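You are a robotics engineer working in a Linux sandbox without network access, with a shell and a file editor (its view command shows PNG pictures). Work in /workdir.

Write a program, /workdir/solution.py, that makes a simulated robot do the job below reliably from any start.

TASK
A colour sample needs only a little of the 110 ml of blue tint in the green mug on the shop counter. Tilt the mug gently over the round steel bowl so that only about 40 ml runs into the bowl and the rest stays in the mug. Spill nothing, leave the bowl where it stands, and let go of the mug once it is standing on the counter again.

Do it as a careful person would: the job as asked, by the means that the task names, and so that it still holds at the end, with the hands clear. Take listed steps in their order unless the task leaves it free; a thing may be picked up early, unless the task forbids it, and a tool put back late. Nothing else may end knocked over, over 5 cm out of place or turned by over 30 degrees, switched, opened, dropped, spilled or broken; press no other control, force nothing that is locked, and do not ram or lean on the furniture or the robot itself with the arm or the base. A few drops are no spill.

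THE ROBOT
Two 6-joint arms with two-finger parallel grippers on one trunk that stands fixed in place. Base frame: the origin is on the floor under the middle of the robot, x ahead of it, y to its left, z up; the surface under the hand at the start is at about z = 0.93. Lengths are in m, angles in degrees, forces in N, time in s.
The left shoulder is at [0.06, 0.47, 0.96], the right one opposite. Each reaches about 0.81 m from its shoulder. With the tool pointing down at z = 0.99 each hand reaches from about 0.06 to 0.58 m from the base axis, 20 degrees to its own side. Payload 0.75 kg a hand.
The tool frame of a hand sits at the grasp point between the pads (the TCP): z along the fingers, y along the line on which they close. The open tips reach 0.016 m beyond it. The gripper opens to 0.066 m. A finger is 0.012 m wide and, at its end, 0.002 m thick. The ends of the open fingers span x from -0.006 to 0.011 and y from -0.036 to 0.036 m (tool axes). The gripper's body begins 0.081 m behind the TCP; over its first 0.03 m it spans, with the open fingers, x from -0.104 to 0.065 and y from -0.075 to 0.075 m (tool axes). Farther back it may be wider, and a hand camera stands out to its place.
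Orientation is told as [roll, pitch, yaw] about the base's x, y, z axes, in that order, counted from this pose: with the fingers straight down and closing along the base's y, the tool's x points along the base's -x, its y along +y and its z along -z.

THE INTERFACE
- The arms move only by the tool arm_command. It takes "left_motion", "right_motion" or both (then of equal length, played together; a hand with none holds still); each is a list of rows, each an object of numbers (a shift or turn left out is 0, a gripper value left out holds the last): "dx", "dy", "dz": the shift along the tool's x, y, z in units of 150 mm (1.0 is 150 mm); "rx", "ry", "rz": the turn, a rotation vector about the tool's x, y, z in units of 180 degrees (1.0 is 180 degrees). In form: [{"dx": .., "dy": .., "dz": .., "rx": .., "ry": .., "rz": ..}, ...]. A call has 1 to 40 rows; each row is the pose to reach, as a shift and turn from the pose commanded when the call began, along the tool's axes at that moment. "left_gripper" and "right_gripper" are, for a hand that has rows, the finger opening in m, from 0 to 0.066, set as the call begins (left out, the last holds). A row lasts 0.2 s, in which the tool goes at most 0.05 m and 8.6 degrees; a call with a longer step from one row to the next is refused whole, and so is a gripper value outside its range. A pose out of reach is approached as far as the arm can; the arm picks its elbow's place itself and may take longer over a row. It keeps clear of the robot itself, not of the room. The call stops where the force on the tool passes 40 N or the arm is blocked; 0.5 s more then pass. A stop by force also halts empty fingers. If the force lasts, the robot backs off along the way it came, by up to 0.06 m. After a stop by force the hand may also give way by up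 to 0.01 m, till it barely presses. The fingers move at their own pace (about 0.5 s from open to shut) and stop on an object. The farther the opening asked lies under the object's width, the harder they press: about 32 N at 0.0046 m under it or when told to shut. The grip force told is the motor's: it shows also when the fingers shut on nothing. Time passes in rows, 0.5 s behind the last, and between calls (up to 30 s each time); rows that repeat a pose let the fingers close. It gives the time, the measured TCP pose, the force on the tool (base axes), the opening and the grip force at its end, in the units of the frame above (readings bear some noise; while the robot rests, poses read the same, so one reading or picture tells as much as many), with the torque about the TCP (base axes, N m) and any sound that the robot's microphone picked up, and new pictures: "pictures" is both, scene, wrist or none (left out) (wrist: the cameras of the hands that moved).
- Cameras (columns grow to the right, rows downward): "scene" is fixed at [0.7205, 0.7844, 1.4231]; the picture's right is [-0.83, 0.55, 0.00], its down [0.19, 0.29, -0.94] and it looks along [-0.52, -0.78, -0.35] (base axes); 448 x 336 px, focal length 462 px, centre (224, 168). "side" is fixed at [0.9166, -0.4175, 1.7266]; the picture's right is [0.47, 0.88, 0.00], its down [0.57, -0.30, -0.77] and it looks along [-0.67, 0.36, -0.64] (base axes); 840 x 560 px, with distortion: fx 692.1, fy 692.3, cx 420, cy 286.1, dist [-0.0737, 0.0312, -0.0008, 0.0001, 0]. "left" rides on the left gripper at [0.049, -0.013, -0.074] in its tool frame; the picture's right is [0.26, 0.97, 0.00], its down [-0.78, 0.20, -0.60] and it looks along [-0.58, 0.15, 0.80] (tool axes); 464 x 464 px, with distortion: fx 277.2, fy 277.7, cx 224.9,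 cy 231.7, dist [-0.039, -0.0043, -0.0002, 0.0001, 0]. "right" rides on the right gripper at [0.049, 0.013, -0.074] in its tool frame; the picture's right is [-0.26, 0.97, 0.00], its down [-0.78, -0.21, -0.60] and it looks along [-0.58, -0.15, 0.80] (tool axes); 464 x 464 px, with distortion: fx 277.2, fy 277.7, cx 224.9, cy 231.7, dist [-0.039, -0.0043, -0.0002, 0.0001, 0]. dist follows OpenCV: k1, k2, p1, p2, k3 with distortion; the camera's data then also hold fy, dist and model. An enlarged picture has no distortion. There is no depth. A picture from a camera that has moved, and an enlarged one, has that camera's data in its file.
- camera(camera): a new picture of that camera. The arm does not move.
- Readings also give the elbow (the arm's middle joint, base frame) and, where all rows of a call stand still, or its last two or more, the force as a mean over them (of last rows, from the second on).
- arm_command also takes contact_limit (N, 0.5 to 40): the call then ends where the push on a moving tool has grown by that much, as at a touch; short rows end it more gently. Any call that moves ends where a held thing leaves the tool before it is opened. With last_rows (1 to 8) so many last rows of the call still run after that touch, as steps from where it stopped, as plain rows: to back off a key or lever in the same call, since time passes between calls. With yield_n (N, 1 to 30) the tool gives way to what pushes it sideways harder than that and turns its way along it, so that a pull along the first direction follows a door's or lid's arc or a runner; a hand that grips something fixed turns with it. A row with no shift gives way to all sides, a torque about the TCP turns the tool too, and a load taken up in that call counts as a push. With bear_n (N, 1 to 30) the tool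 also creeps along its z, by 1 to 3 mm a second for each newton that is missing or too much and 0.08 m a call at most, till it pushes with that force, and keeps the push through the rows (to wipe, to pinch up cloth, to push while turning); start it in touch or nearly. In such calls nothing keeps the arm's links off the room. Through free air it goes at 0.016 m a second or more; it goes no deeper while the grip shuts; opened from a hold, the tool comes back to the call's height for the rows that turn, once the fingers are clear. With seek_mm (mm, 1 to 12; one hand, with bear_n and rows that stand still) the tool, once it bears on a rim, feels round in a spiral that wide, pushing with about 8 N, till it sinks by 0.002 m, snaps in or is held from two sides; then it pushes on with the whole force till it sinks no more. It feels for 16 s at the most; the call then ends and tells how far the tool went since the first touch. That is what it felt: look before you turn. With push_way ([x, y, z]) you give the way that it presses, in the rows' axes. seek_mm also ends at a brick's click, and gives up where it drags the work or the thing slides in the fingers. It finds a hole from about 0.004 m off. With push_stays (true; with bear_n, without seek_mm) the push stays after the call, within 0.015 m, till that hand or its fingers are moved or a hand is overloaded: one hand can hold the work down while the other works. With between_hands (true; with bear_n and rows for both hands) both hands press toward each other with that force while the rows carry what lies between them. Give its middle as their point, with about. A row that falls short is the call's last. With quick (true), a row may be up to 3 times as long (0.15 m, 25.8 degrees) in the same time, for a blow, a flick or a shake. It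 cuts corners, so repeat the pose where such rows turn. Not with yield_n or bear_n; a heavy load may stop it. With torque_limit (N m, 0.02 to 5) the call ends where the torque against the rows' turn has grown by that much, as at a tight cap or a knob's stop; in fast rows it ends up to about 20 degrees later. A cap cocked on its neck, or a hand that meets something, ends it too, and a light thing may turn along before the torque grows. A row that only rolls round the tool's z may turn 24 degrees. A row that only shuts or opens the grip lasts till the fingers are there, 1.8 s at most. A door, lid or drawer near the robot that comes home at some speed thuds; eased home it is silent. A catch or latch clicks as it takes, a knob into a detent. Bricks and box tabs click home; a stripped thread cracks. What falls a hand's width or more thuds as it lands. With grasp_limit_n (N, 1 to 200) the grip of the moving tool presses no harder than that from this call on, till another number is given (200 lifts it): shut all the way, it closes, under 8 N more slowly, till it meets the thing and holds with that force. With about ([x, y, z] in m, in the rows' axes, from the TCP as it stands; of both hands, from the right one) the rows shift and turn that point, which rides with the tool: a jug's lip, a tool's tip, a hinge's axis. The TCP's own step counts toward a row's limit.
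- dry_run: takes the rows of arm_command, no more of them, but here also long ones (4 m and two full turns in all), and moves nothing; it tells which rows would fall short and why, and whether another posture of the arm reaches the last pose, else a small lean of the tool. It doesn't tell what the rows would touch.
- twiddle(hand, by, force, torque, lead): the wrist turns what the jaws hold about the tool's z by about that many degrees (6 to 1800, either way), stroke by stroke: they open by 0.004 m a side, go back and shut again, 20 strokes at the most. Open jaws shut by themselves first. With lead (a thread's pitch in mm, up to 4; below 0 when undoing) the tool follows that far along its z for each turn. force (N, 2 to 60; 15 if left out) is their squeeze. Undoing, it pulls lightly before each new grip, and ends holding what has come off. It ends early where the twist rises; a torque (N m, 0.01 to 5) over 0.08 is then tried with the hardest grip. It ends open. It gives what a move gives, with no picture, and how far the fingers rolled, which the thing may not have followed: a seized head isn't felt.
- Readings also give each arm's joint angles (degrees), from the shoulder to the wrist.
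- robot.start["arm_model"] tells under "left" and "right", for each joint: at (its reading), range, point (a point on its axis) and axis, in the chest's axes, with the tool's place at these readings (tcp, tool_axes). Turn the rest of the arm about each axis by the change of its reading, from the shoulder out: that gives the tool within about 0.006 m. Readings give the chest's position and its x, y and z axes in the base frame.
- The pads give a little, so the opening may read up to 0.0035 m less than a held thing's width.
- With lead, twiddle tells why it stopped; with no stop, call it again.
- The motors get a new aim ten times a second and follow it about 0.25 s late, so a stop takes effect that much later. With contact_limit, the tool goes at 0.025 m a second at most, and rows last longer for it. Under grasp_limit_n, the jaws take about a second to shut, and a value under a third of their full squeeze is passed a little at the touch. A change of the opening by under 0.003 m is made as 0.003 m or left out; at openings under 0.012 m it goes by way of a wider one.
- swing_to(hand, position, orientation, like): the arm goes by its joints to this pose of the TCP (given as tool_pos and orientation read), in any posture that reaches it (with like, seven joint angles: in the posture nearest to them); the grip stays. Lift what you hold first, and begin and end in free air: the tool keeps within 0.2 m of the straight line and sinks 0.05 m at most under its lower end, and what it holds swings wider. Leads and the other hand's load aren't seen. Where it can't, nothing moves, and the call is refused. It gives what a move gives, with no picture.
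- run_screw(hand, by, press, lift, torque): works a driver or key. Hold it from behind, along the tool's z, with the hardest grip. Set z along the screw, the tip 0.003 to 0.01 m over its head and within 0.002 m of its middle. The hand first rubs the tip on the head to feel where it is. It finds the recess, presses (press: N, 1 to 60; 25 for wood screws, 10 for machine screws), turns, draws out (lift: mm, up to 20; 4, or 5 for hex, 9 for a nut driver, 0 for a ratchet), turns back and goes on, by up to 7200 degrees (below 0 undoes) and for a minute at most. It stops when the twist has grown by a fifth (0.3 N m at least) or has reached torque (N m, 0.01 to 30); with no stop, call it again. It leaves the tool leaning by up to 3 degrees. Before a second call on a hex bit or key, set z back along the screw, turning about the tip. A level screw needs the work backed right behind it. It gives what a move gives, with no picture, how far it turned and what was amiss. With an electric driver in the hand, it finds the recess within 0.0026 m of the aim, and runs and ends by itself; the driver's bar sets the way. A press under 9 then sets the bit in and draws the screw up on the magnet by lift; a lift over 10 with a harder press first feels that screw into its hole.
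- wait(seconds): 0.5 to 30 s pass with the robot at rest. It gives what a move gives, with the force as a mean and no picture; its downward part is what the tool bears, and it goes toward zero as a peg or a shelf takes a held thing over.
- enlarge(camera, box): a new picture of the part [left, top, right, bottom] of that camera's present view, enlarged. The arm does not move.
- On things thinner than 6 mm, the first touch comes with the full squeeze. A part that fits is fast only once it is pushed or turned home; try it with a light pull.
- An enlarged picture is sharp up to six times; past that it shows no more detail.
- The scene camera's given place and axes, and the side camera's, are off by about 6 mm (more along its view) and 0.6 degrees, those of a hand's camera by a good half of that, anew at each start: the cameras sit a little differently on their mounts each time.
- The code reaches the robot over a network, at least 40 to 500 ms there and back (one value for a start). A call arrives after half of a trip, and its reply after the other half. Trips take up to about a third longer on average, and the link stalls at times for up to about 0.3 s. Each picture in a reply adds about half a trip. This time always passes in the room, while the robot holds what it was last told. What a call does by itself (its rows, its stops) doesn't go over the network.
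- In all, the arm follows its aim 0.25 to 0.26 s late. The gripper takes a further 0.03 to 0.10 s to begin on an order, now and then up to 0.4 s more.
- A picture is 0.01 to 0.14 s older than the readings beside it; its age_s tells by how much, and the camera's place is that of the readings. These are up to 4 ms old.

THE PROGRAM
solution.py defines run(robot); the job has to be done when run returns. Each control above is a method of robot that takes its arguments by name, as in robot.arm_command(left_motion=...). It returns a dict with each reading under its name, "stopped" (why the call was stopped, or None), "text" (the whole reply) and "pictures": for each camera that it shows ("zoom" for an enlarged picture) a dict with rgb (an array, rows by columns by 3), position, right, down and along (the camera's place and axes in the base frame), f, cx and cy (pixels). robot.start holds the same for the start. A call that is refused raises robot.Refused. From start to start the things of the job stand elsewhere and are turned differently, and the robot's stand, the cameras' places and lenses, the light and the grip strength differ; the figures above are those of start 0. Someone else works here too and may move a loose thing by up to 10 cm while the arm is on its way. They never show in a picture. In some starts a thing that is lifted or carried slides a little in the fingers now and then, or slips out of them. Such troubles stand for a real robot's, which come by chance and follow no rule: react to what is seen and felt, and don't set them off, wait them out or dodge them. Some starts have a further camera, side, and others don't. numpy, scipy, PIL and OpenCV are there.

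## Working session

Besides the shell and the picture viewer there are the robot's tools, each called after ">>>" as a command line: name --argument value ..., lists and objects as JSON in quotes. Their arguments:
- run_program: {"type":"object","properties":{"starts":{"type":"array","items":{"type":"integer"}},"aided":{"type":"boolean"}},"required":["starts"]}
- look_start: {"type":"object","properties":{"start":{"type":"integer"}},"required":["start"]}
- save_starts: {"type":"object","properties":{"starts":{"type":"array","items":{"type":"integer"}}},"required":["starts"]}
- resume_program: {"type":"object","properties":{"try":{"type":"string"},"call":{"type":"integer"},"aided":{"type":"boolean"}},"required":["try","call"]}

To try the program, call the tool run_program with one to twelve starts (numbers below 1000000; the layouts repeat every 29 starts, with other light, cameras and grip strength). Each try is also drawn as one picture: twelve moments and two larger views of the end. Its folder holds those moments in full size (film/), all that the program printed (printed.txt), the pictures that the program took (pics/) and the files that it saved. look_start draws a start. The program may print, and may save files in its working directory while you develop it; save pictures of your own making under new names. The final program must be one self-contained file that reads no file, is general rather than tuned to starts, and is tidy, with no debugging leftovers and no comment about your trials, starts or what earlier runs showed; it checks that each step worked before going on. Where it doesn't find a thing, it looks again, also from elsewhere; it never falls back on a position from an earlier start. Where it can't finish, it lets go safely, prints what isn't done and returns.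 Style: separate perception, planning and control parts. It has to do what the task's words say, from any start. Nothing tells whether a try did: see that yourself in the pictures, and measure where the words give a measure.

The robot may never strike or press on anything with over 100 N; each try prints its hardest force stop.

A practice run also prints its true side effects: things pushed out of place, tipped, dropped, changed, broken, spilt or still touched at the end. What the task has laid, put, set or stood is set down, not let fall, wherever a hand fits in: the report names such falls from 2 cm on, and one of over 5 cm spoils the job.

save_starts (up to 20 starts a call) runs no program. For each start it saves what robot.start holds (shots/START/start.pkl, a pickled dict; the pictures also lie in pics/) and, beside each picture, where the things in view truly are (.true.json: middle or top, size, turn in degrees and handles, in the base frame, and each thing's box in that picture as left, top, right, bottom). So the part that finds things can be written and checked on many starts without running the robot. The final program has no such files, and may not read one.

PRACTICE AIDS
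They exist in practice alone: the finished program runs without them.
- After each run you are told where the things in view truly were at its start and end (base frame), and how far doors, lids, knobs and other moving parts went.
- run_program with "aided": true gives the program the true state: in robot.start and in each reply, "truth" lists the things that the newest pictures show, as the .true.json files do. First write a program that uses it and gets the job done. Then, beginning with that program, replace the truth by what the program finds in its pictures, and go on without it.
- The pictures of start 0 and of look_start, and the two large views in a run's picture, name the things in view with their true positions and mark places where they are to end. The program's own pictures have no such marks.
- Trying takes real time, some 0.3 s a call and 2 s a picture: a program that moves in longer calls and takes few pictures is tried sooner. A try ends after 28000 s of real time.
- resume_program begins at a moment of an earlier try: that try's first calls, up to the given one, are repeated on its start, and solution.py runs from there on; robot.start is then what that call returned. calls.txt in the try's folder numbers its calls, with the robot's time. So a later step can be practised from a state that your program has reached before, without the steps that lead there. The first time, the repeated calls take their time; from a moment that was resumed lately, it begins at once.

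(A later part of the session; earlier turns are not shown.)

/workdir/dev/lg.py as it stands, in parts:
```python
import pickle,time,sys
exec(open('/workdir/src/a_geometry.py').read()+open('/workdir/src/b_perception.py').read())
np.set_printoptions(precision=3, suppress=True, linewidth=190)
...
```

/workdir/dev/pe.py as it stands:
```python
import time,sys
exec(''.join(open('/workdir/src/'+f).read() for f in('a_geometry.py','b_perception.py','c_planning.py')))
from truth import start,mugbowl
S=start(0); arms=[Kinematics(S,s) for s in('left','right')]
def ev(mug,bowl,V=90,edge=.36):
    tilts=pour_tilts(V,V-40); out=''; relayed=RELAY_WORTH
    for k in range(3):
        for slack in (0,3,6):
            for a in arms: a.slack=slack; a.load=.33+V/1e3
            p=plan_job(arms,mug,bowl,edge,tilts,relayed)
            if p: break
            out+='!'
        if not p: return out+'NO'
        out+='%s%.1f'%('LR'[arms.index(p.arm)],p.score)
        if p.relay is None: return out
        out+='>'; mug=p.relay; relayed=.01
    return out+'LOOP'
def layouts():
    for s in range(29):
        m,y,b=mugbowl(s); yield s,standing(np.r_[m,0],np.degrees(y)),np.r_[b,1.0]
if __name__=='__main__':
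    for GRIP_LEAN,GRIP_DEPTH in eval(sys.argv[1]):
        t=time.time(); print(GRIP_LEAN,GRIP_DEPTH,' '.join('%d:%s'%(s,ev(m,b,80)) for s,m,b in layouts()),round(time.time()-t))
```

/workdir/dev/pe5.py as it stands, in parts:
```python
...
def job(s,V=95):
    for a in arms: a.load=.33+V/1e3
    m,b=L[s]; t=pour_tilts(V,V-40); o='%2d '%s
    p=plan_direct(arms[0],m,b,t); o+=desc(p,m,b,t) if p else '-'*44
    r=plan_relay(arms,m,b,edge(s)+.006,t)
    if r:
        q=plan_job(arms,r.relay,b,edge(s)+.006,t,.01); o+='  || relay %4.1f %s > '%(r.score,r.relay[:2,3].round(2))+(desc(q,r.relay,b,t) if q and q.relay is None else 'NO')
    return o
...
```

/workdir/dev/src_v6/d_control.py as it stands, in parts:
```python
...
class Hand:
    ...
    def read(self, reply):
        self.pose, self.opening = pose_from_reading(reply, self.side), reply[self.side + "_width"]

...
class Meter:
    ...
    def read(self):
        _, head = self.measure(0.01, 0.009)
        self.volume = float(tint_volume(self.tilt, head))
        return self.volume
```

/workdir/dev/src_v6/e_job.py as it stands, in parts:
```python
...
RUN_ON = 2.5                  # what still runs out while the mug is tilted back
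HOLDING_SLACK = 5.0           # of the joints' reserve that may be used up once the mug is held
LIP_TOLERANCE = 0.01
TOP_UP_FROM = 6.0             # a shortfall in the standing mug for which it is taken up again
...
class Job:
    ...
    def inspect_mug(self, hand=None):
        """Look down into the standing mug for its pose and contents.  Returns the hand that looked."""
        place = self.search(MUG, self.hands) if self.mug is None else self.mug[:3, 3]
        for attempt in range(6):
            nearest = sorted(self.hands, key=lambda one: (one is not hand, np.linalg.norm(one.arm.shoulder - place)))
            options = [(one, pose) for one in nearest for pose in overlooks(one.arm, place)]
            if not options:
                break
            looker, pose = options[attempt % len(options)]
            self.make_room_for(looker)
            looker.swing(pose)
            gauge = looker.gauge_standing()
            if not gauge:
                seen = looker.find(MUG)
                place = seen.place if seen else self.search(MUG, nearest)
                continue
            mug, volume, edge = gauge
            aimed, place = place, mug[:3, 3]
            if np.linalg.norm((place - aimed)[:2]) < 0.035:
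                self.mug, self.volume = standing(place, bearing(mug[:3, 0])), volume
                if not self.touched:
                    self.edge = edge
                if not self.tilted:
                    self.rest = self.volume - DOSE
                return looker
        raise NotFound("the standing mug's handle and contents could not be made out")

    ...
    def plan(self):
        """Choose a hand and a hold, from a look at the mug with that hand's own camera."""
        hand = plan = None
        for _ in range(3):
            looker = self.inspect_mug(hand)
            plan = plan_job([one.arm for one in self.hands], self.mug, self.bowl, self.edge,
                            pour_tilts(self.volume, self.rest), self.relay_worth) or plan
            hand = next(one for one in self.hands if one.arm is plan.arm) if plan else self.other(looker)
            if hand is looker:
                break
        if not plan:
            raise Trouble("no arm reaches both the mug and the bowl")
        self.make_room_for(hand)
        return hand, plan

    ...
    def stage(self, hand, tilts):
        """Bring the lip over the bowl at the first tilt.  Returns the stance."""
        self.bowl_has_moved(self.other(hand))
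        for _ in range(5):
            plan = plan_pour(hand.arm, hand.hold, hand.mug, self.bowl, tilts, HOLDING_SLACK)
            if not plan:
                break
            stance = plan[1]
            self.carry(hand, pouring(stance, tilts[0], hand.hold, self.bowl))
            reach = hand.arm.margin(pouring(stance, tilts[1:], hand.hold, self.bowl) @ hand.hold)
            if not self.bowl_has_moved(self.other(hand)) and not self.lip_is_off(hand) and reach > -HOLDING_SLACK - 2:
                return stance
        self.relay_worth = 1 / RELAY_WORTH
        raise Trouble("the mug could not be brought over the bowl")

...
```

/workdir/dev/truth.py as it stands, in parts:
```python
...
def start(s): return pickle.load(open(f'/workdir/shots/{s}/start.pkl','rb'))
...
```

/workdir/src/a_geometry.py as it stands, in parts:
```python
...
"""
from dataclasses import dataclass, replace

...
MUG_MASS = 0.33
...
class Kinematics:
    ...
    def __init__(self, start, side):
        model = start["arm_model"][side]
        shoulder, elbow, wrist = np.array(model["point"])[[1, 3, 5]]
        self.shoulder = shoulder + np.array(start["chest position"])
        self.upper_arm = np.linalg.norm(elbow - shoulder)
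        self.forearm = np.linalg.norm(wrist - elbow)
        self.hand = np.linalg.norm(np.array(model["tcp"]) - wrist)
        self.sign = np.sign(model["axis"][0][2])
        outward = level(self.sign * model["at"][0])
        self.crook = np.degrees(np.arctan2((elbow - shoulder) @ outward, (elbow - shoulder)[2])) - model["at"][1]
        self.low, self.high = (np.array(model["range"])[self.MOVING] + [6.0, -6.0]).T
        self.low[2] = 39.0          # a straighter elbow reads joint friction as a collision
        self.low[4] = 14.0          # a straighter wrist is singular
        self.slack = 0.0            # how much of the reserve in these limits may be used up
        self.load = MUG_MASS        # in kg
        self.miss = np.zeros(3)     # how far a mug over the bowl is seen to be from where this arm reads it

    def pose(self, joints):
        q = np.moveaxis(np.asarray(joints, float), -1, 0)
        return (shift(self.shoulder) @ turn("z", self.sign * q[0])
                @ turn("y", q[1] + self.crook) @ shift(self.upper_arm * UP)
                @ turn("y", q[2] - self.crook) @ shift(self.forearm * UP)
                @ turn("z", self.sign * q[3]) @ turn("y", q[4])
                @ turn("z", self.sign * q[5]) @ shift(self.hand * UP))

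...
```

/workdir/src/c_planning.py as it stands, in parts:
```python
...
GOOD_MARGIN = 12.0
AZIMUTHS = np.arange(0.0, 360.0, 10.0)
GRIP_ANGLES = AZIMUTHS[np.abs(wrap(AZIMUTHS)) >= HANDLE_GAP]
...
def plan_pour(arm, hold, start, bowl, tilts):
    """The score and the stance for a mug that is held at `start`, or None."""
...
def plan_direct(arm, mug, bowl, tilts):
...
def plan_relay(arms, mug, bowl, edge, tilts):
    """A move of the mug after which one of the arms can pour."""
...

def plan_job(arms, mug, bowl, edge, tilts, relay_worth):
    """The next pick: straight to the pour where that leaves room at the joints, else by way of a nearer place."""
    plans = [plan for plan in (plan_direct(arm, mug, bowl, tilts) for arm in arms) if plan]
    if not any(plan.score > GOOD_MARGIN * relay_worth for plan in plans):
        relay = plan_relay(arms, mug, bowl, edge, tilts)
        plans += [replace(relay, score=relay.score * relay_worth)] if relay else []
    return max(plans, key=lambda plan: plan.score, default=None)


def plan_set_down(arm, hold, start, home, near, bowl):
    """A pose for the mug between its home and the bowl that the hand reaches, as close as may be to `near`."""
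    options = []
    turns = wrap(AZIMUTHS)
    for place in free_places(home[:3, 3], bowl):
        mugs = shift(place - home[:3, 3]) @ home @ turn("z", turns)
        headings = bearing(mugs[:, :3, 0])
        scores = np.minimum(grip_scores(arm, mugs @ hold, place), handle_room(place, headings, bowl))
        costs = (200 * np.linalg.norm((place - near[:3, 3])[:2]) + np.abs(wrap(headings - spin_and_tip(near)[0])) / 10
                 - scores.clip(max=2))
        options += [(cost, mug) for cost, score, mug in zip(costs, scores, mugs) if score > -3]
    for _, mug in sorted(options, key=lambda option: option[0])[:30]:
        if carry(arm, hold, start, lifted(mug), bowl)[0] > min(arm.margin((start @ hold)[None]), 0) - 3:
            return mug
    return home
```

```bash
cd /workdir; python3 - <<'E'
p='/workdir/src/a_geometry.py'; s=open(p).read()
s=s.replace("from dataclasses import","from copy import copy\nfrom dataclasses import")
s=s.replace('''        model = start["arm_model"][side]
''','''        self.side, model = side, start["arm_model"][side]
''')
s=s.replace('''        self.slack = 0.0            # how much of the reserve in these limits may be used up
''','''        self.slack = 0.0
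''')
s=s.replace('''    def pose(self, joints):
''','''    def relaxed(self, slack):
        """The same arm for a plan that may use up this much of the reserve in its limits."""
        arm = copy(self)
        arm.slack = slack
        return arm

    def pose(self, joints):
''')
open(p,'w').write(s)
p='/workdir/src/c_planning.py'; s=open(p).read()
a=s.index('def plan_job('); b=s.index('def plan_set_down(')
s=s[:a]+'''def plan_job(arms, mug, bowl, edge, tilts, relay_worth):
    """The next pick: straight to the pour where that leaves room at the joints, else by way of a nearer place."""
    for slack in (0.0, MOST_SLACK / 2, MOST_SLACK):
        arms = [arm.relaxed(slack) for arm in arms]
        plans = [plan for plan in (plan_direct(arm, mug, bowl, tilts) for arm in arms) if plan]
        if not any(plan.score > GOOD_MARGIN * relay_worth for plan in plans):
            relay = plan_relay(arms, mug, bowl, edge, tilts)
            plans += [replace(relay, score=relay.score * relay_worth)] if relay else []
        if plans:
            return max(plans, key=lambda plan: plan.score)
    return None


'''+s[b:]
s=s.replace('''AZIMUTHS = np''','''MOST_SLACK = 6.0              # the joints' reserve, for when the mug is held or nothing else reaches
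AZIMUTHS = np''',1)
open(p,'w').write(s)
p='/workdir/src/e_job.py'; s=open(p).read()
s=s.replace('''HOLDING_SLACK = 5.0           # of the joints' reserve that may be used up once the mug is held
''','')
s=s.replace("if one.arm is plan.arm)","if one.side == plan.arm.side)")
s=s.replace("plan_pour(hand.arm, hand.hold, hand.mug, self.bowl, tilts, HOLDING_SLACK)","plan_pour(hand.arm.relaxed(MOST_SLACK), hand.hold, hand.mug, self.bowl, tilts)")
s=s.replace("reach > -HOLDING_SLACK - 2","reach > -MOST_SLACK - 1")
s=s.replace('''                if not self.touched:
''','''                for one in self.hands:
                    one.arm.load = MUG_MASS + volume / 1000
                if not self.touched:
''')
open(p,'w').write(s)
p='/workdir/dev/pe.py'; s=open(p).read()
s=s.replace('''        for slack in (0,3,6):
            for a in arms: a.slack=slack; a.load=.33+V/1e3
            p=plan_job(arms,mug,bowl,edge,tilts,relayed)
            if p: break
            out+='!'
''','''        for a in arms: a.load=.33+V/1e3
        p=plan_job(arms,mug,bowl,edge,tilts,relayed)
        if p: out+='!'*int(p.arm.slack/3)
''').replace("'LR'[arms.index(p.arm)]","p.arm.side[0].upper()")
open(p,'w').write(s)
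p='/workdir/dev/pe5.py'; s=open(p).read()
s=s.replace("'LR'[arms.index(p.arm)]","p.arm.side[0].upper()")
open(p,'w').write(s)
E
cd dev; python3 pe2.py "[7,27]"; cat > ds.py <<'E'
import re,glob,sys
for f in sorted(glob.glob(f'/workdir/runs/{sys.argv[1]}*/full.txt')):
    t=open(f).read(); V=re.findall(r'(\d+) V ([\d.]+) tilt ([\d.]+) head ([-\d.]+)',t); M=re.findall(r'mug (\w+) .* V ([\d.]+) rest ([\d.]+)',t)
    if V: r=float(M[-1][2]); print(f.split('/')[-2],'V0 %.0f'%(r+40),'end %+.1f'%(float(M[-1][1])-r),' '.join('%.0f/%s'%(float(v[1])-r,v[3]) for v in V[-9:]),'n',len(V))
E
python3 ds.py 02
```

```text
7 e0.36 L4.7>L6.7 L2.1>L2.9 !L0.5>!L0.7 !L1.5>!R2.3 L5.8
27 e0.31 L7.2>R9.2 L6.8>R9.2 !L1.6>R1.6 !L1.6>R2.1 L6.7>R9.1
020_start117 V0 110 end -0.6 40/0.1 38/2.3 30/3.1 17/3.2 8/3.1 3/2.1 1/2.1 n 7
020_start123 V0 108 end -1.2 37/-1.3 32/0.5 21/0.7 12/0.9 7/0.6 0/-0.4 n 6
020_start124 V0 106 end +1.7 38/-0.7 37/1.7 34/3.6 24/4.1 15/4.2 8/3.8 4/3.2 2/3.1 n 8
020_start139 V0 82 end -4.4 38/2.4 35/4.4 27/4.7 20/4.8 14/4.5 10/4.4 6/4.1 4/4.2 2/4.2 n 10
020_start26 V0 85 end -0.9 39/2.4 34/3.7 22/3.9 14/3.6 8/3.5 4/2.9 2/2.6 1/2.3 n 8
020_start5 V0 77 end -0.1 38/1.8 37/3.5 29/4.7 21/4.1 14/4.4 8/3.9 5/3.8 3/3.5 2/3.3 n 10
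020_start6 V0 101 end -2.6 30/5.2 25/4.6 17/5.2 11/4.6 8/4.8 5/4.2 5/4.5 2/4.2 0/4.0 n 12
021_start0 V0 90 end -4.9 40/0.4 37/2.5 29/3.5 20/3.4 12/3.0 8/2.7 4/2.6 2/3.0 -1/1.6 n 9
021_start1 V0 99 end +2.4 21/-0.3 21/1.1 19/2.3 15/2.3 10/2.7 6/2.2 4/1.9 2/2.0 1/2.1 n 49
021_start123 V0 108 end +1.6 35/5.3 30/5.1 26/5.2 21/5.3 18/5.3 14/6.0 9/4.6 7/4.9 2/3.8 n 12
021_start137 V0 109 end +0.5 39/1.1 33/2.9 21/2.9 12/2.8 6/2.3 2/1.8 -0/1.7 n 7
021_start26 V0 86 end +0.6 38/-0.1 31/0.9 21/1.4 14/1.2 9/1.0 2/0.4 n 6
021_start27 V0 94 end -4.2 39/-0.4 35/1.5 25/1.8 15/1.8 9/1.5 6/0.9 2/1.2 -2/1.2 n 8
021_start4 V0 82 end -0.9 38/0.0 36/2.6 30/3.4 20/3.6 11/3.5 6/2.9 4/2.6 2/2.6 n 8
021_start7 V0 84 end -3.1 40/-0.8 34/1.0 27/2.0 18/2.6 9/1.9 8/1.8 4/1.3 2/1.6 -2/1.2 n 9
022_start1 V0 99 end -4.7 17/5.6 15/5.2 13/5.9 9/5.5 6/5.1 6/5.0 5/5.2 5/5.4 1/5.2 n 16
023_start123 V0 108 end -0.2 38/3.9 33/5.3 28/5.2 22/4.9 16/5.2 12/5.2 7/4.8 5/4.9 2/4.3 n 11
027_start203 V0 84 end -2.4 33/5.5 27/4.7 22/5.0 16/5.3 10/4.9 8/4.7 5/4.5 4/4.3 2/4.3 n 12
027_start204 V0 98 end -1.3 40/4.2 35/5.2 26/5.3 19/5.0 14/4.9 9/4.8 6/4.8 3/4.3 1/4.2 n 11
027_start205 V0 104 end -0.6 13/4.9 7/2.4 7/2.9 6/2.6 6/3.0 6/2.7 4/3.5 3/3.3 2/3.3 n 13
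027_start208 V0 84 end -1.9 39/2.6 35/4.0 24/4.4 16/4.2 10/3.9 6/3.5 4/3.2 3/3.3 1/3.3 n 10
027_start209 V0 77 end -3.7 25/4.9 18/5.2 14/4.7 10/4.6 7/4.3 6/4.4 4/4.5 3/4.2 2/4.6 n 13
027_start211 V0 99 end -0.4 40/-0.0 40/3.1 39/4.7 23/4.4 19/4.0 16/4.1 11/4.1 6/4.2 2/4.0 n 9
027_start212 V0 87 end +0.0 15/3.1 14/3.3 12/3.5 9/3.5 8/3.4 6/3.2 5/3.4 3/3.3 2/3.5 n 13
027_start213 V0 81 end -7.3 14/5.8 11/5.3 9/5.3 8/5.2 7/5.3 5/5.1 4/5.1 4/5.6 2/5.2 n 19
027_start214 V0 87 end -5.4 27/5.4 22/4.5 18/5.4 12/4.7 10/4.9 7/4.5 5/4.4 4/4.7 2/4.5 n 13
```

```bash
cd /workdir; ls; wc -l src/*; cat build.sh
```

```text
__pycache__
build.sh
dev
pics
runs
shots
solution.py
src
start0
  199 src/a_geometry.py
  386 src/b_perception.py
  271 src/c_planning.py
  328 src/d_control.py
  284 src/e_job.py
 1468 total
#!/bin/bash
# build.sh [extra dev file]
cd /workdir; cat src/[a-e]_*.py "$@" > solution.py; python3 -m py_compile solution.py
```

```bash
cd /workdir; cat src/a_geometry* src/c_planning*
```

```text
"""Pour about 40 ml of tint from the green mug into the steel bowl.

The hand cameras find both vessels.  One hand pinches the mug's wall, tilts it
over the bowl in small steps and reads what is left from the tint's edge inside
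the mug, while the other hand's camera checks the lip against the bowl.  If no
arm can both reach the mug and pour, the mug is first stood nearer to the bowl.

Lengths are in metres, angles in degrees, volumes in millilitres.  A pose is a
4 x 4 matrix; a vessel's frame lies in the middle of its rim, with z up its axis
and the mug's x toward its handle.
"""
from copy import copy
from dataclasses import dataclass, replace

import cv2
import numpy as np
from scipy.ndimage import gaussian_filter1d, maximum_filter, maximum_filter1d
from scipy.optimize import least_squares
from scipy.spatial.transform import Rotation

DOSE = 40.0
COUNTER_Z = 0.93

MUG_MASS = 0.33
MUG_HEIGHT = 0.095
MUG_RADIUS = 0.039
MUG_RIM_RADIUS = 0.0373       # where the green glaze meets the white lining
MUG_OVAL = (0.0002, -53.0)    # how much wider the rim is on its long axis, and that axis from the handle
MUG_BORE = 0.03345            # inner radius
MUG_DEPTH = 0.0872            # from the rim to the inner bottom
HANDLE_REACH = 0.077
BOWL_HEIGHT = 0.07
BOWL_RADIUS = 0.06
BOWL_RIM_RADIUS = 0.0577
WIDE_OPEN, WALL_OPENING = 0.066, 0.04
SHOULDER_STRENGTH = 11.2      # N m that a shoulder surely lifts

UP = np.array([0.0, 0.0, 1.0])
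HANDLE_LINE = np.array([[0.048, 0, -0.016], [0.058, 0, -0.02], [0.066, 0, -0.03], [0.071, 0, -0.045],
                        [0.066, 0, -0.06], [0.058, 0, -0.07]])


class Trouble(Exception):
    """A step did not work."""


# --------------------------------------------------------------------------
# Geometry
# --------------------------------------------------------------------------

def wrap(angle):
    return (angle + 180.0) % 360.0 - 180.0


def unit(vector):
    return vector / np.linalg.norm(vector, axis=-1, keepdims=True)


def bearing(vector):
    return np.degrees(np.arctan2(vector[..., 1], vector[..., 0]))


def angle_between(a, b):
    return np.degrees(np.arccos(np.clip(np.sum(unit(a) * unit(b), axis=-1), -1, 1)))


def level(angle):
    """The horizontal unit vector with this bearing."""
    angle = np.radians(angle)
    return np.stack([np.cos(angle), np.sin(angle), np.zeros_like(angle)], axis=-1)


def shift(offset):
    offset = np.asarray(offset, float)
    pose = np.tile(np.eye(4), offset.shape[:-1] + (1, 1))
    pose[..., :3, 3] = offset
    return pose


def turn(axis, angle):
    """The pose turned about the axis 'x', 'y' or 'z'; the angle may be an array."""
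    angle = np.radians(np.asarray(angle, float))
    i, j = {"x": (1, 2), "y": (2, 0), "z": (0, 1)}[axis]
    pose = np.tile(np.eye(4), angle.shape + (1, 1))
    pose[..., i, i] = pose[..., j, j] = np.cos(angle)
    pose[..., j, i] = np.sin(angle)
    pose[..., i, j] = -np.sin(angle)
    return pose


def frame(origin, z_axis, x_hint):
    pose = shift(origin)
    x_axis = unit(x_hint - z_axis * (x_hint @ z_axis))
    pose[:3, :3] = np.column_stack([x_axis, np.cross(z_axis, x_axis), z_axis])
    return pose


def transform(pose, points):
    return points @ np.swapaxes(pose[..., :3, :3], -1, -2) + pose[..., None, :3, 3]


def circle(radius, count, height=0.0):
    return radius * level(np.linspace(0, 360, count, endpoint=False)) + height * UP


def nudged(pose, values):
    """The pose shifted along its own axes by three values, and leaned about its x and y by two more."""
    return pose @ shift(values[:3]) @ turn("x", values[3]) @ turn("y", values[4])


def pose_from_reading(reading, side):
    pose = shift(reading[side + "_tool_pos"])
    pose[:3, :3] = Rotation.from_euler("xyz", reading[side + "_orientation"], degrees=True).as_matrix()
    return pose @ turn("y", 180)


class Kinematics:
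    """Waist, shoulder, elbow and a spherical wrist; elbow up, wrist bent down."""

    MOVING = [0, 1, 3, 4, 5, 6]

    def __init__(self, start, side):
        self.side, model = side, start["arm_model"][side]
        shoulder, elbow, wrist = np.array(model["point"])[[1, 3, 5]]
        self.shoulder = shoulder + np.array(start["chest position"])
        self.upper_arm = np.linalg.norm(elbow - shoulder)
        self.forearm = np.linalg.norm(wrist - elbow)
        self.hand = np.linalg.norm(np.array(model["tcp"]) - wrist)
        self.sign = np.sign(model["axis"][0][2])
        outward = level(self.sign * model["at"][0])
        self.crook = np.degrees(np.arctan2((elbow - shoulder) @ outward, (elbow - shoulder)[2])) - model["at"][1]
        self.low, self.high = (np.array(model["range"])[self.MOVING] + [6.0, -6.0]).T
        self.low[2] = 39.0          # a straighter elbow reads joint friction as a collision
        self.low[4] = 14.0          # a straighter wrist is singular
        self.slack = 0.0
        self.load = MUG_MASS        # in kg
        self.miss = np.zeros(3)     # how far a mug over the bowl is seen to be from where this arm reads it

    def relaxed(self, slack):
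        """The same arm for a plan that may use up this much of the reserve in its limits."""
        arm = copy(self)
        arm.slack = slack
        return arm

    def pose(self, joints):
        q = np.moveaxis(np.asarray(joints, float), -1, 0)
        return (shift(self.shoulder) @ turn("z", self.sign * q[0])
                @ turn("y", q[1] + self.crook) @ shift(self.upper_arm * UP)
                @ turn("y", q[2] - self.crook) @ shift(self.forearm * UP)
                @ turn("z", self.sign * q[3]) @ turn("y", q[4])
                @ turn("z", self.sign * q[5]) @ shift(self.hand * UP))

    def joints(self, pose):
        wrist = pose[..., :3, 3] - self.hand * pose[..., :3, 2] - self.shoulder
        a, b = self.upper_arm, self.forearm
        span = np.clip(np.linalg.norm(wrist, axis=-1), 0.05, a + b - 1e-6)
        waist, slope = bearing(wrist), angle_between(wrist, UP)
        upper = slope - np.degrees(np.arccos((a * a + span ** 2 - b * b) / (2 * a * span))) - self.crook
        fore = slope + np.degrees(np.arccos((b * b + span ** 2 - a * a) / (2 * b * span)))
        rest = turn("y", -fore) @ turn("z", -waist) @ pose
        roll = np.degrees(np.arctan2(rest[..., 2, 1], -rest[..., 2, 0]))
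        return np.stack([self.sign * waist, upper, fore - upper, self.sign * bearing(rest[..., :3, 2]),
                         angle_between(rest[..., :3, 2], UP), self.sign * roll], axis=-1)

    def margin(self, poses):
        """Least distance from a joint limit along paths of poses; below 0 is out of reach."""
        joints = np.unwrap(self.joints(poses), period=360, axis=-2)
        reserve = np.minimum(joints - self.low, self.high - joints).min(axis=-1)
        strength = 30 * (SHOULDER_STRENGTH - self.shoulder_load(poses, joints))
        return np.minimum(reserve, strength).min(axis=-1) + self.slack

    def shoulder_load(self, poses, joints):
        """The moment that the arm and the mug put on the shoulder, in N m."""
        elbow = self.upper_arm * np.sin(np.radians(joints[..., 1] + self.crook))
        wrist = elbow + self.forearm * np.sin(np.radians(joints[..., 1] + joints[..., 2]))
        fingers = np.sum(poses[..., :3, 2] * level(self.sign * joints[..., 0]), axis=-1)
        return 9.8 * (0.8 * elbow + 0.85 * wrist + (0.3 + self.load) * (wrist + (self.hand + 0.02) * fingers))

    def roll(self, pose):
        return self.joints(pose)[..., 5]

    def peak_between(self, start, goal):
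        """Joints halfway, but with shoulder and elbow each raised to the higher end."""
        middle = (start + goal) / 2
        raised = np.concatenate([middle[:1], np.minimum(start, goal)[1:3] - 0.3, middle[3:]])
        wrists = self.pose([middle, raised]) @ [0, 0, -self.hand, 1]
        return middle + wrap(self.joints(shift((wrists[1] - wrists[0])[:3]) @ self.pose(middle)) - middle)

    def leaned_into_reach(self, poses):
        """Poses that are too far out, leaned about the TCP by up to 14 degrees till the elbow is bent enough."""
        out = poses[:, :3, 3] - self.shoulder
        distance = np.linalg.norm(out, axis=1)
        span = abs(self.upper_arm + self.forearm * np.exp(1j * np.radians(self.low[2] + 3 - self.crook)))
        most = np.arccos(np.clip((distance ** 2 + self.hand ** 2 - span ** 2) / (2 * distance * self.hand), -1, 1))
        lean = np.clip(angle_between(poses[:, :3, 2], out) - np.degrees(most), 0, 14)
        leans = Rotation.from_rotvec(unit(np.cross(poses[:, :3, 2], out) + 1e-9) * lean[:, None], degrees=True)
        leaned = poses.copy()
        leaned[:, :3, :3] = leans.as_matrix() @ poses[:, :3, :3]
        return leaned


# --------------------------------------------------------------------------
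# Planning
# --------------------------------------------------------------------------

GRIP_LEAN = 24.0              # of the fingers along the wall, so that the camera looks into the mug
GRIP_DEPTH = 0.0175           # a deeper pinch wedges on the curved wall and turns the mug
LEAST_DEPTH = 0.024           # of the fingertips below the rim, for a safe hold
HANDLE_GAP = 52.0             # least angle from the handle to the fingers or the lip
LIFT = 0.025
BOWL_CLEARANCE = 0.028
BOWL_GAP = 0.135              # least distance from the bowl's axis to a place for the mug
CLUTTER_HEIGHT = 0.13         # of unknown things farther back on the counter
FREE_BEHIND = 0.06            # how far behind the mug's axis low parts of the hand may freely go
EASY_REACH = 0.37             # x from which nearer places gain nothing
EDGE_GAP = 0.052               # least distance from the counter's edge to the mug's axis
GOOD_MARGIN = 12.0
MOST_SLACK = 6.0              # the joints' reserve, for when the mug is held or nothing else reaches
AZIMUTHS = np.arange(0.0, 360.0, 10.0)
GRIP_ANGLES = AZIMUTHS[np.abs(wrap(AZIMUTHS)) >= HANDLE_GAP]
CARRY_BONUS = 3.0             # a joint that is near its limit only in passing counts less
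MOST_ROLL = 110.0             # of the wrist, from the pick to the pour
LIP_WORTH = {155.0: 1.0, 170.0: 0.95, 140.0: 0.92, 125.0: 0.78, 185.0: 0.75}    # by the angle from the fingers
INSET_WORTH = {0.0: 1.0, 0.012: 0.88, 0.024: 0.7}
RELAY_WORTH = 0.65
SAFE_HEAD = -0.011            # of the tint as the mug arrives over the bowl
POUR_HEAD = 0.0025            # from which the tint runs

HAND_POINTS = np.array(
    [[x, y, z] for x in (-0.02, 0.02) for y in (-0.075, 0.075) for z in (-0.081, -0.11)]
    + [[-0.115, y, z] for y in (-0.025, 0.025) for z in (-0.081, -0.145)]
    + [[0.065, 0.0, -0.081], [0.0, 0.0, 0.016]])
MUG_POINTS = np.vstack([circle(MUG_RADIUS, 12, -depth) for depth in np.linspace(0, MUG_HEIGHT, 5)] + [HANDLE_LINE])


@dataclass
class Stance:
    """A way to pour: the lip's bearing on the mug and in the room, and its offset from the bowl's middle."""
    lip: float
    heading: float
    inset: np.ndarray


@dataclass
class Plan:
    """Which arm takes the mug with which hold; it pours, or stands the mug at the pose `relay`."""
    score: float
    arm: Kinematics
    hold: np.ndarray
    relay: np.ndarray = None


def pour_tilts(volume, rest):
    """From a tilt at which the tint lies well back from the lip to one that leaves less than the rest."""
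    return np.linspace(tilt_for(volume, SAFE_HEAD), tilt_for(rest, POUR_HEAD) + 3, 5)


def wall_hold(arm, angle):
    """The tool's pose on the mug at this angle from the handle: one finger inside, the camera over the opening."""
    return (turn("z", angle) @ shift([0.035, 0.0, -GRIP_DEPTH]) @ turn("z", 90 * arm.sign)
            @ turn("y", -GRIP_LEAN) @ turn("x", 180))


def backed_off(tool, distance=0.07):
    return tool @ shift(-distance * UP)


def standing(place, heading):
    return shift(place * [1, 1, 0] + (COUNTER_Z + MUG_HEIGHT) * UP) @ turn("z", heading)


def lifted(mug):
    return shift(LIFT * UP) @ mug


def lookout(arm, target):
    """A high pose with the arm drawn in, from which the fingers do not hide the target."""
    joints = np.array([arm.sign * bearing(target - arm.shoulder), -38.0, 88.0, 0.0, 80.0, -14.0])
    for _ in range(3):
        sight = target - transform(arm.pose(joints), np.array([0.049, 0.0, -0.074]))[0]
        joints[4] = np.clip(angle_between(sight, UP) + 16.0 - joints[1] - joints[2], 20, 120)
    return arm.pose(joints)


def overlooks(arm, centre):
    """Poses from which the camera looks down into the mug past the fingertips, the best first."""
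    outward = bearing(centre - arm.shoulder)
    slants, rolls = np.meshgrid([6.0, 14.0, 22.0, 30.0], np.arange(-180.0, 180.0, 30.0))
    tools = (shift(centre) @ turn("z", outward) @ turn("y", -slants.ravel()) @ shift(0.2 * UP)
             @ turn("z", rolls.ravel()) @ turn("y", -19.0) @ turn("x", 180) @ shift([-0.049, 0.0, 0.074]))
    margins = arm.margin(tools[:, None])
    order = np.argsort(0.4 * slants.ravel() + 0.01 * np.abs(rolls.ravel()) - margins.clip(max=GOOD_MARGIN))
    return [tools[index] for index in order if margins[index] > 0]


def rise_needed(mugs, hold, bowl, beside):
    """How far each pose of the held mug must rise to keep mug and hand off the bowl and the height `beside` it."""
    points = transform(mugs, np.vstack([MUG_POINTS, transform(hold, HAND_POINTS)]))
    beyond = np.linalg.norm(points[..., :2] - bowl[:2], axis=-1) - BOWL_RADIUS
    floor = np.interp(beyond, [0.015, 0.035], [bowl[2] + BOWL_CLEARANCE, beside])
    return (floor - points[..., 2]).max(axis=-1)


def pouring(stance, tilt, hold, bowl):
    """The mug's poses with its lip over the bowl, as low as is safe."""
    mugs = (shift(bowl + stance.inset) @ turn("z", stance.heading) @ turn("y", tilt)
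            @ shift([-MUG_RADIUS, 0, 0]) @ turn("z", -stance.lip))
    return shift(rise_needed(mugs, hold, bowl, bowl[2] - 0.01)[..., None] * UP) @ mugs


def spin_and_tip(mug):
    """A pose's turn about the vertical, and the rotation vector that then tips it, in the turned axes."""
    tip = Rotation.from_rotvec(np.cross(UP, mug[:3, 2]) / np.sinc(angle_between(UP, mug[:3, 2]) / 180))
    spin = bearing(tip.inv().apply(mug[:3, 0]))
    return spin, turn("z", -spin)[:3, :3] @ tip.as_rotvec()


def carry(arm, hold, start, goal, bowl, count=36):
    """The joint margin and the mug's poses on a way that rises over the bowl.

    Away from the bowl the mug is kept low and upright as far as the arm can, so that a slip does no harm.
    """
    backward = start[2, 3] > goal[2, 3]
    low, high = (goal, start) if backward else (start, goal)
    (low_spin, low_tip), (high_spin, high_tip) = spin_and_tip(low), spin_and_tip(high)
    way, short = (high - low)[:3, 3], wrap(high_spin - low_spin)
    share = np.linspace(0, 1, count)[:, None]
    fade = np.minimum(1, 6 * np.minimum(share, 1 - share))
    open_share = 1 - BOWL_GAP / max(np.linalg.norm(way[:2]), BOWL_GAP)
    best = None
    for flat_share in open_share * np.array([1.0, 0.6, 0.0]):
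        late = np.clip((share - flat_share) / (1 - flat_share), 0, 1)
        tips = shift(np.zeros((count, 3)))
        tips[:, :3, :3] = Rotation.from_rotvec((1 - late) * low_tip + late * high_tip).as_matrix()
        line = shift(low[:3, 3] + way * np.hstack([share, share, late]))
        for swing in (short, short - np.copysign(360, short)):
            mugs = line @ turn("z", low_spin + swing * share[:, 0]) @ tips
            rise = np.maximum(rise_needed(mugs, hold, bowl, min(low[2, 3] - MUG_HEIGHT, COUNTER_Z + LIFT)), 0)[:, None]
            rise = np.maximum(rise, fade * gaussian_filter1d(maximum_filter1d(rise, 5, axis=0), 1.2, axis=0))
            mugs = shift(rise * UP) @ mugs
            margin = arm.margin(arm.leaned_into_reach(mugs @ hold))
            if not best or margin > best[0] + 1 and (best[0] <= 0 or swing == short):
                best = margin, mugs[::-1] if backward else mugs
        if best[0] > GOOD_MARGIN / 3:
            break
    return best


def grip_scores(arm, tools, place):
    """How well the hand reaches these poses on a standing mug, and leaves them, with room to spare."""
    hand = transform(tools, HAND_POINTS)
    overhang = np.where(hand[..., 2] < COUNTER_Z + CLUTTER_HEIGHT, hand[..., 0] - place[0], 0).max(axis=-1)
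    margin = arm.margin(np.stack([backed_off(tools), tools, lifted(tools)], axis=-3))
    return np.minimum(margin, 500 * (FREE_BEHIND - overhang) + GOOD_MARGIN)


def stance_scores(arm, hold, start, bowl, tilts):
    """The stances within reach, the best first, each with its score and the wrist's roll in it.

    Pouring from the side on which the mug stands scores best, as the mug then need not pass over the bowl.
    """
    side_worth = np.interp(np.abs(wrap(AZIMUTHS - bearing(bowl - start[:3, 3]))), [50, 180], [1.0, 0.5])
    found = []
    for opposite, lip_worth in LIP_WORTH.items():
        lip = wrap(bearing(hold[:3, 3]) - arm.sign * opposite)
        for length, inset_worth in INSET_WORTH.items() if abs(lip) >= HANDLE_GAP else []:
            inset = length * level(bearing(arm.shoulder - bowl)) - arm.miss
            tools = pouring(Stance(lip, AZIMUTHS[:, None], inset), tilts, hold, bowl) @ hold
            margins = arm.margin(tools)
            scores = margins.clip(max=GOOD_MARGIN) * lip_worth * inset_worth * side_worth + 0.02 * margins
            found += [(score, roll, Stance(lip, heading, inset))
                      for score, roll, heading in zip(scores, arm.roll(tools[:, 0]), AZIMUTHS) if score > 0]
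    return sorted(found, key=lambda entry: -entry[0])


def plan_pour(arm, hold, start, bowl, tilts):
    """The score and the stance for a mug that is held at `start`, or None."""
    stances = [(score, stance) for score, roll, stance in stance_scores(arm, hold, start, bowl, tilts)
               if abs(roll - arm.roll(start @ hold)) < MOST_ROLL]
    options = []
    for score, stance in stances[:10]:
        margin, _ = carry(arm, hold, start, pouring(stance, tilts[0], hold, bowl), bowl)
        if margin > 0:
            options.append((min(score, margin + CARRY_BONUS), stance))
            if margin + CARRY_BONUS >= score:
                break
    return max(options, key=lambda option: option[0], default=None)


def plan_direct(arm, mug, bowl, tilts):
    holds = wall_hold(arm, GRIP_ANGLES)
    scores = grip_scores(arm, mug @ holds, mug[:3, 3])
    best = None
    for index in np.argsort(-scores):
        if scores[index] <= 0 or (best and best.score > min(scores[index], GOOD_MARGIN) - 0.5):
            break
        pour = plan_pour(arm, holds[index], lifted(mug), bowl, tilts)
        if pour and (not best or min(scores[index], pour[0]) > best.score):
            best = Plan(min(scores[index], pour[0]), arm, holds[index])
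    return best


def free_places(centre, bowl, edge=np.inf):
    """Places from the mug's toward the bowl's, and before these as far as the counter's edge allows."""
    places = [centre + share * (bowl - centre) * [1, 1, 0] for share in np.linspace(0, 1, 31)]
    front = max(edge + EDGE_GAP, bowl[0] - BOWL_RADIUS, EASY_REACH)
    places += [np.array([front, place[1], place[2]]) for place in places if place[0] > front]
    own = [centre] if np.linalg.norm((centre - bowl)[:2]) > BOWL_RADIUS + MUG_RADIUS + 0.015 else []
    return own + [place for place in places if np.linalg.norm((place - bowl)[:2]) > BOWL_GAP]


def handle_room(place, headings, bowl):
    tips = place + HANDLE_REACH * level(headings)
    return 500 * (np.linalg.norm((tips - bowl)[..., :2], axis=-1) - BOWL_RADIUS - 0.02)


def plan_relay(arms, mug, bowl, edge, tilts):
    """A move of the mug after which one of the arms can pour."""
    places, heading = np.array(free_places(mug[:3, 3], bowl, edge)), bearing(mug[:3, 0])
    ends = np.array([standing(place, AZIMUTHS) for place in places])
    onward = np.full(ends.shape[:2], -np.inf)
    legs = []
    for arm in arms:
        tools = ends @ wall_hold(arm, 0)
        tables = np.array([[grip_scores(arm, row, place) for row, place in zip(tools, places)], arm.roll(tools)])
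        for angle in GRIP_ANGLES if tables[0].max() > 0 else []:
            hold, (reach, rolls) = wall_hold(arm, angle), np.roll(tables, -round(angle / AZIMUTHS[1]), axis=2)
            for score, roll, _ in stance_scores(arm, hold, mug, bowl, tilts):
                onward = np.maximum(onward, reach.clip(max=score) * (np.abs(rolls - roll) < MOST_ROLL))
            legs.append((arm, hold, reach.clip(max=grip_scores(arm, mug @ hold, mug[:3, 3]))))
    onward = np.minimum(onward, [handle_room(place, AZIMUTHS, bowl) for place in places])
    candidates = []
    for arm, hold, reach in legs:
        scores = np.minimum(onward, reach) * (1 - np.abs(wrap(AZIMUTHS - heading)) / 1000)
        candidates.append(Plan(scores.max(), arm, hold, ends[np.unravel_index(scores.argmax(), scores.shape)]))
    for plan in sorted(candidates, key=lambda entry: -entry.score)[:12]:
        margin, _ = carry(plan.arm, plan.hold, lifted(mug), lifted(plan.relay), bowl)
        if min(plan.score, margin) > 0 and any(plan_direct(arm, plan.relay, bowl, tilts) for arm in arms):
            return replace(plan, score=min(plan.score, margin + CARRY_BONUS))
    return None


def plan_job(arms, mug, bowl, edge, tilts, relay_worth):
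    """The next pick: straight to the pour where that leaves room at the joints, else by way of a nearer place."""
    for slack in (0.0, MOST_SLACK / 2, MOST_SLACK):
        arms = [arm.relaxed(slack) for arm in arms]
        plans = [plan for plan in (plan_direct(arm, mug, bowl, tilts) for arm in arms) if plan]
        if not any(plan.score > GOOD_MARGIN * relay_worth for plan in plans):
            relay = plan_relay(arms, mug, bowl, edge, tilts)
            plans += [replace(relay, score=relay.score * relay_worth)] if relay else []
        if plans:
            return max(plans, key=lambda plan: plan.score)
    return None


def plan_set_down(arm, hold, start, home, near, bowl):
    """A pose for the mug between its home and the bowl that the hand reaches, as close as may be to `near`."""
    options = []
    turns = wrap(AZIMUTHS)
    for place in free_places(home[:3, 3], bowl):
        mugs = shift(place - home[:3, 3]) @ home @ turn("z", turns)
        headings = bearing(mugs[:, :3, 0])
        scores = np.minimum(grip_scores(arm, mugs @ hold, place), handle_room(place, headings, bowl))
        costs = (200 * np.linalg.norm((place - near[:3, 3])[:2]) + np.abs(wrap(headings - spin_and_tip(near)[0])) / 10
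                 - scores.clip(max=2))
        options += [(cost, mug) for cost, score, mug in zip(costs, scores, mugs) if score > -3]
    for _, mug in sorted(options, key=lambda option: option[0])[:30]:
        if carry(arm, hold, start, lifted(mug), bowl)[0] > min(arm.margin((start @ hold)[None]), 0) - 3:
            return mug
    return home
```

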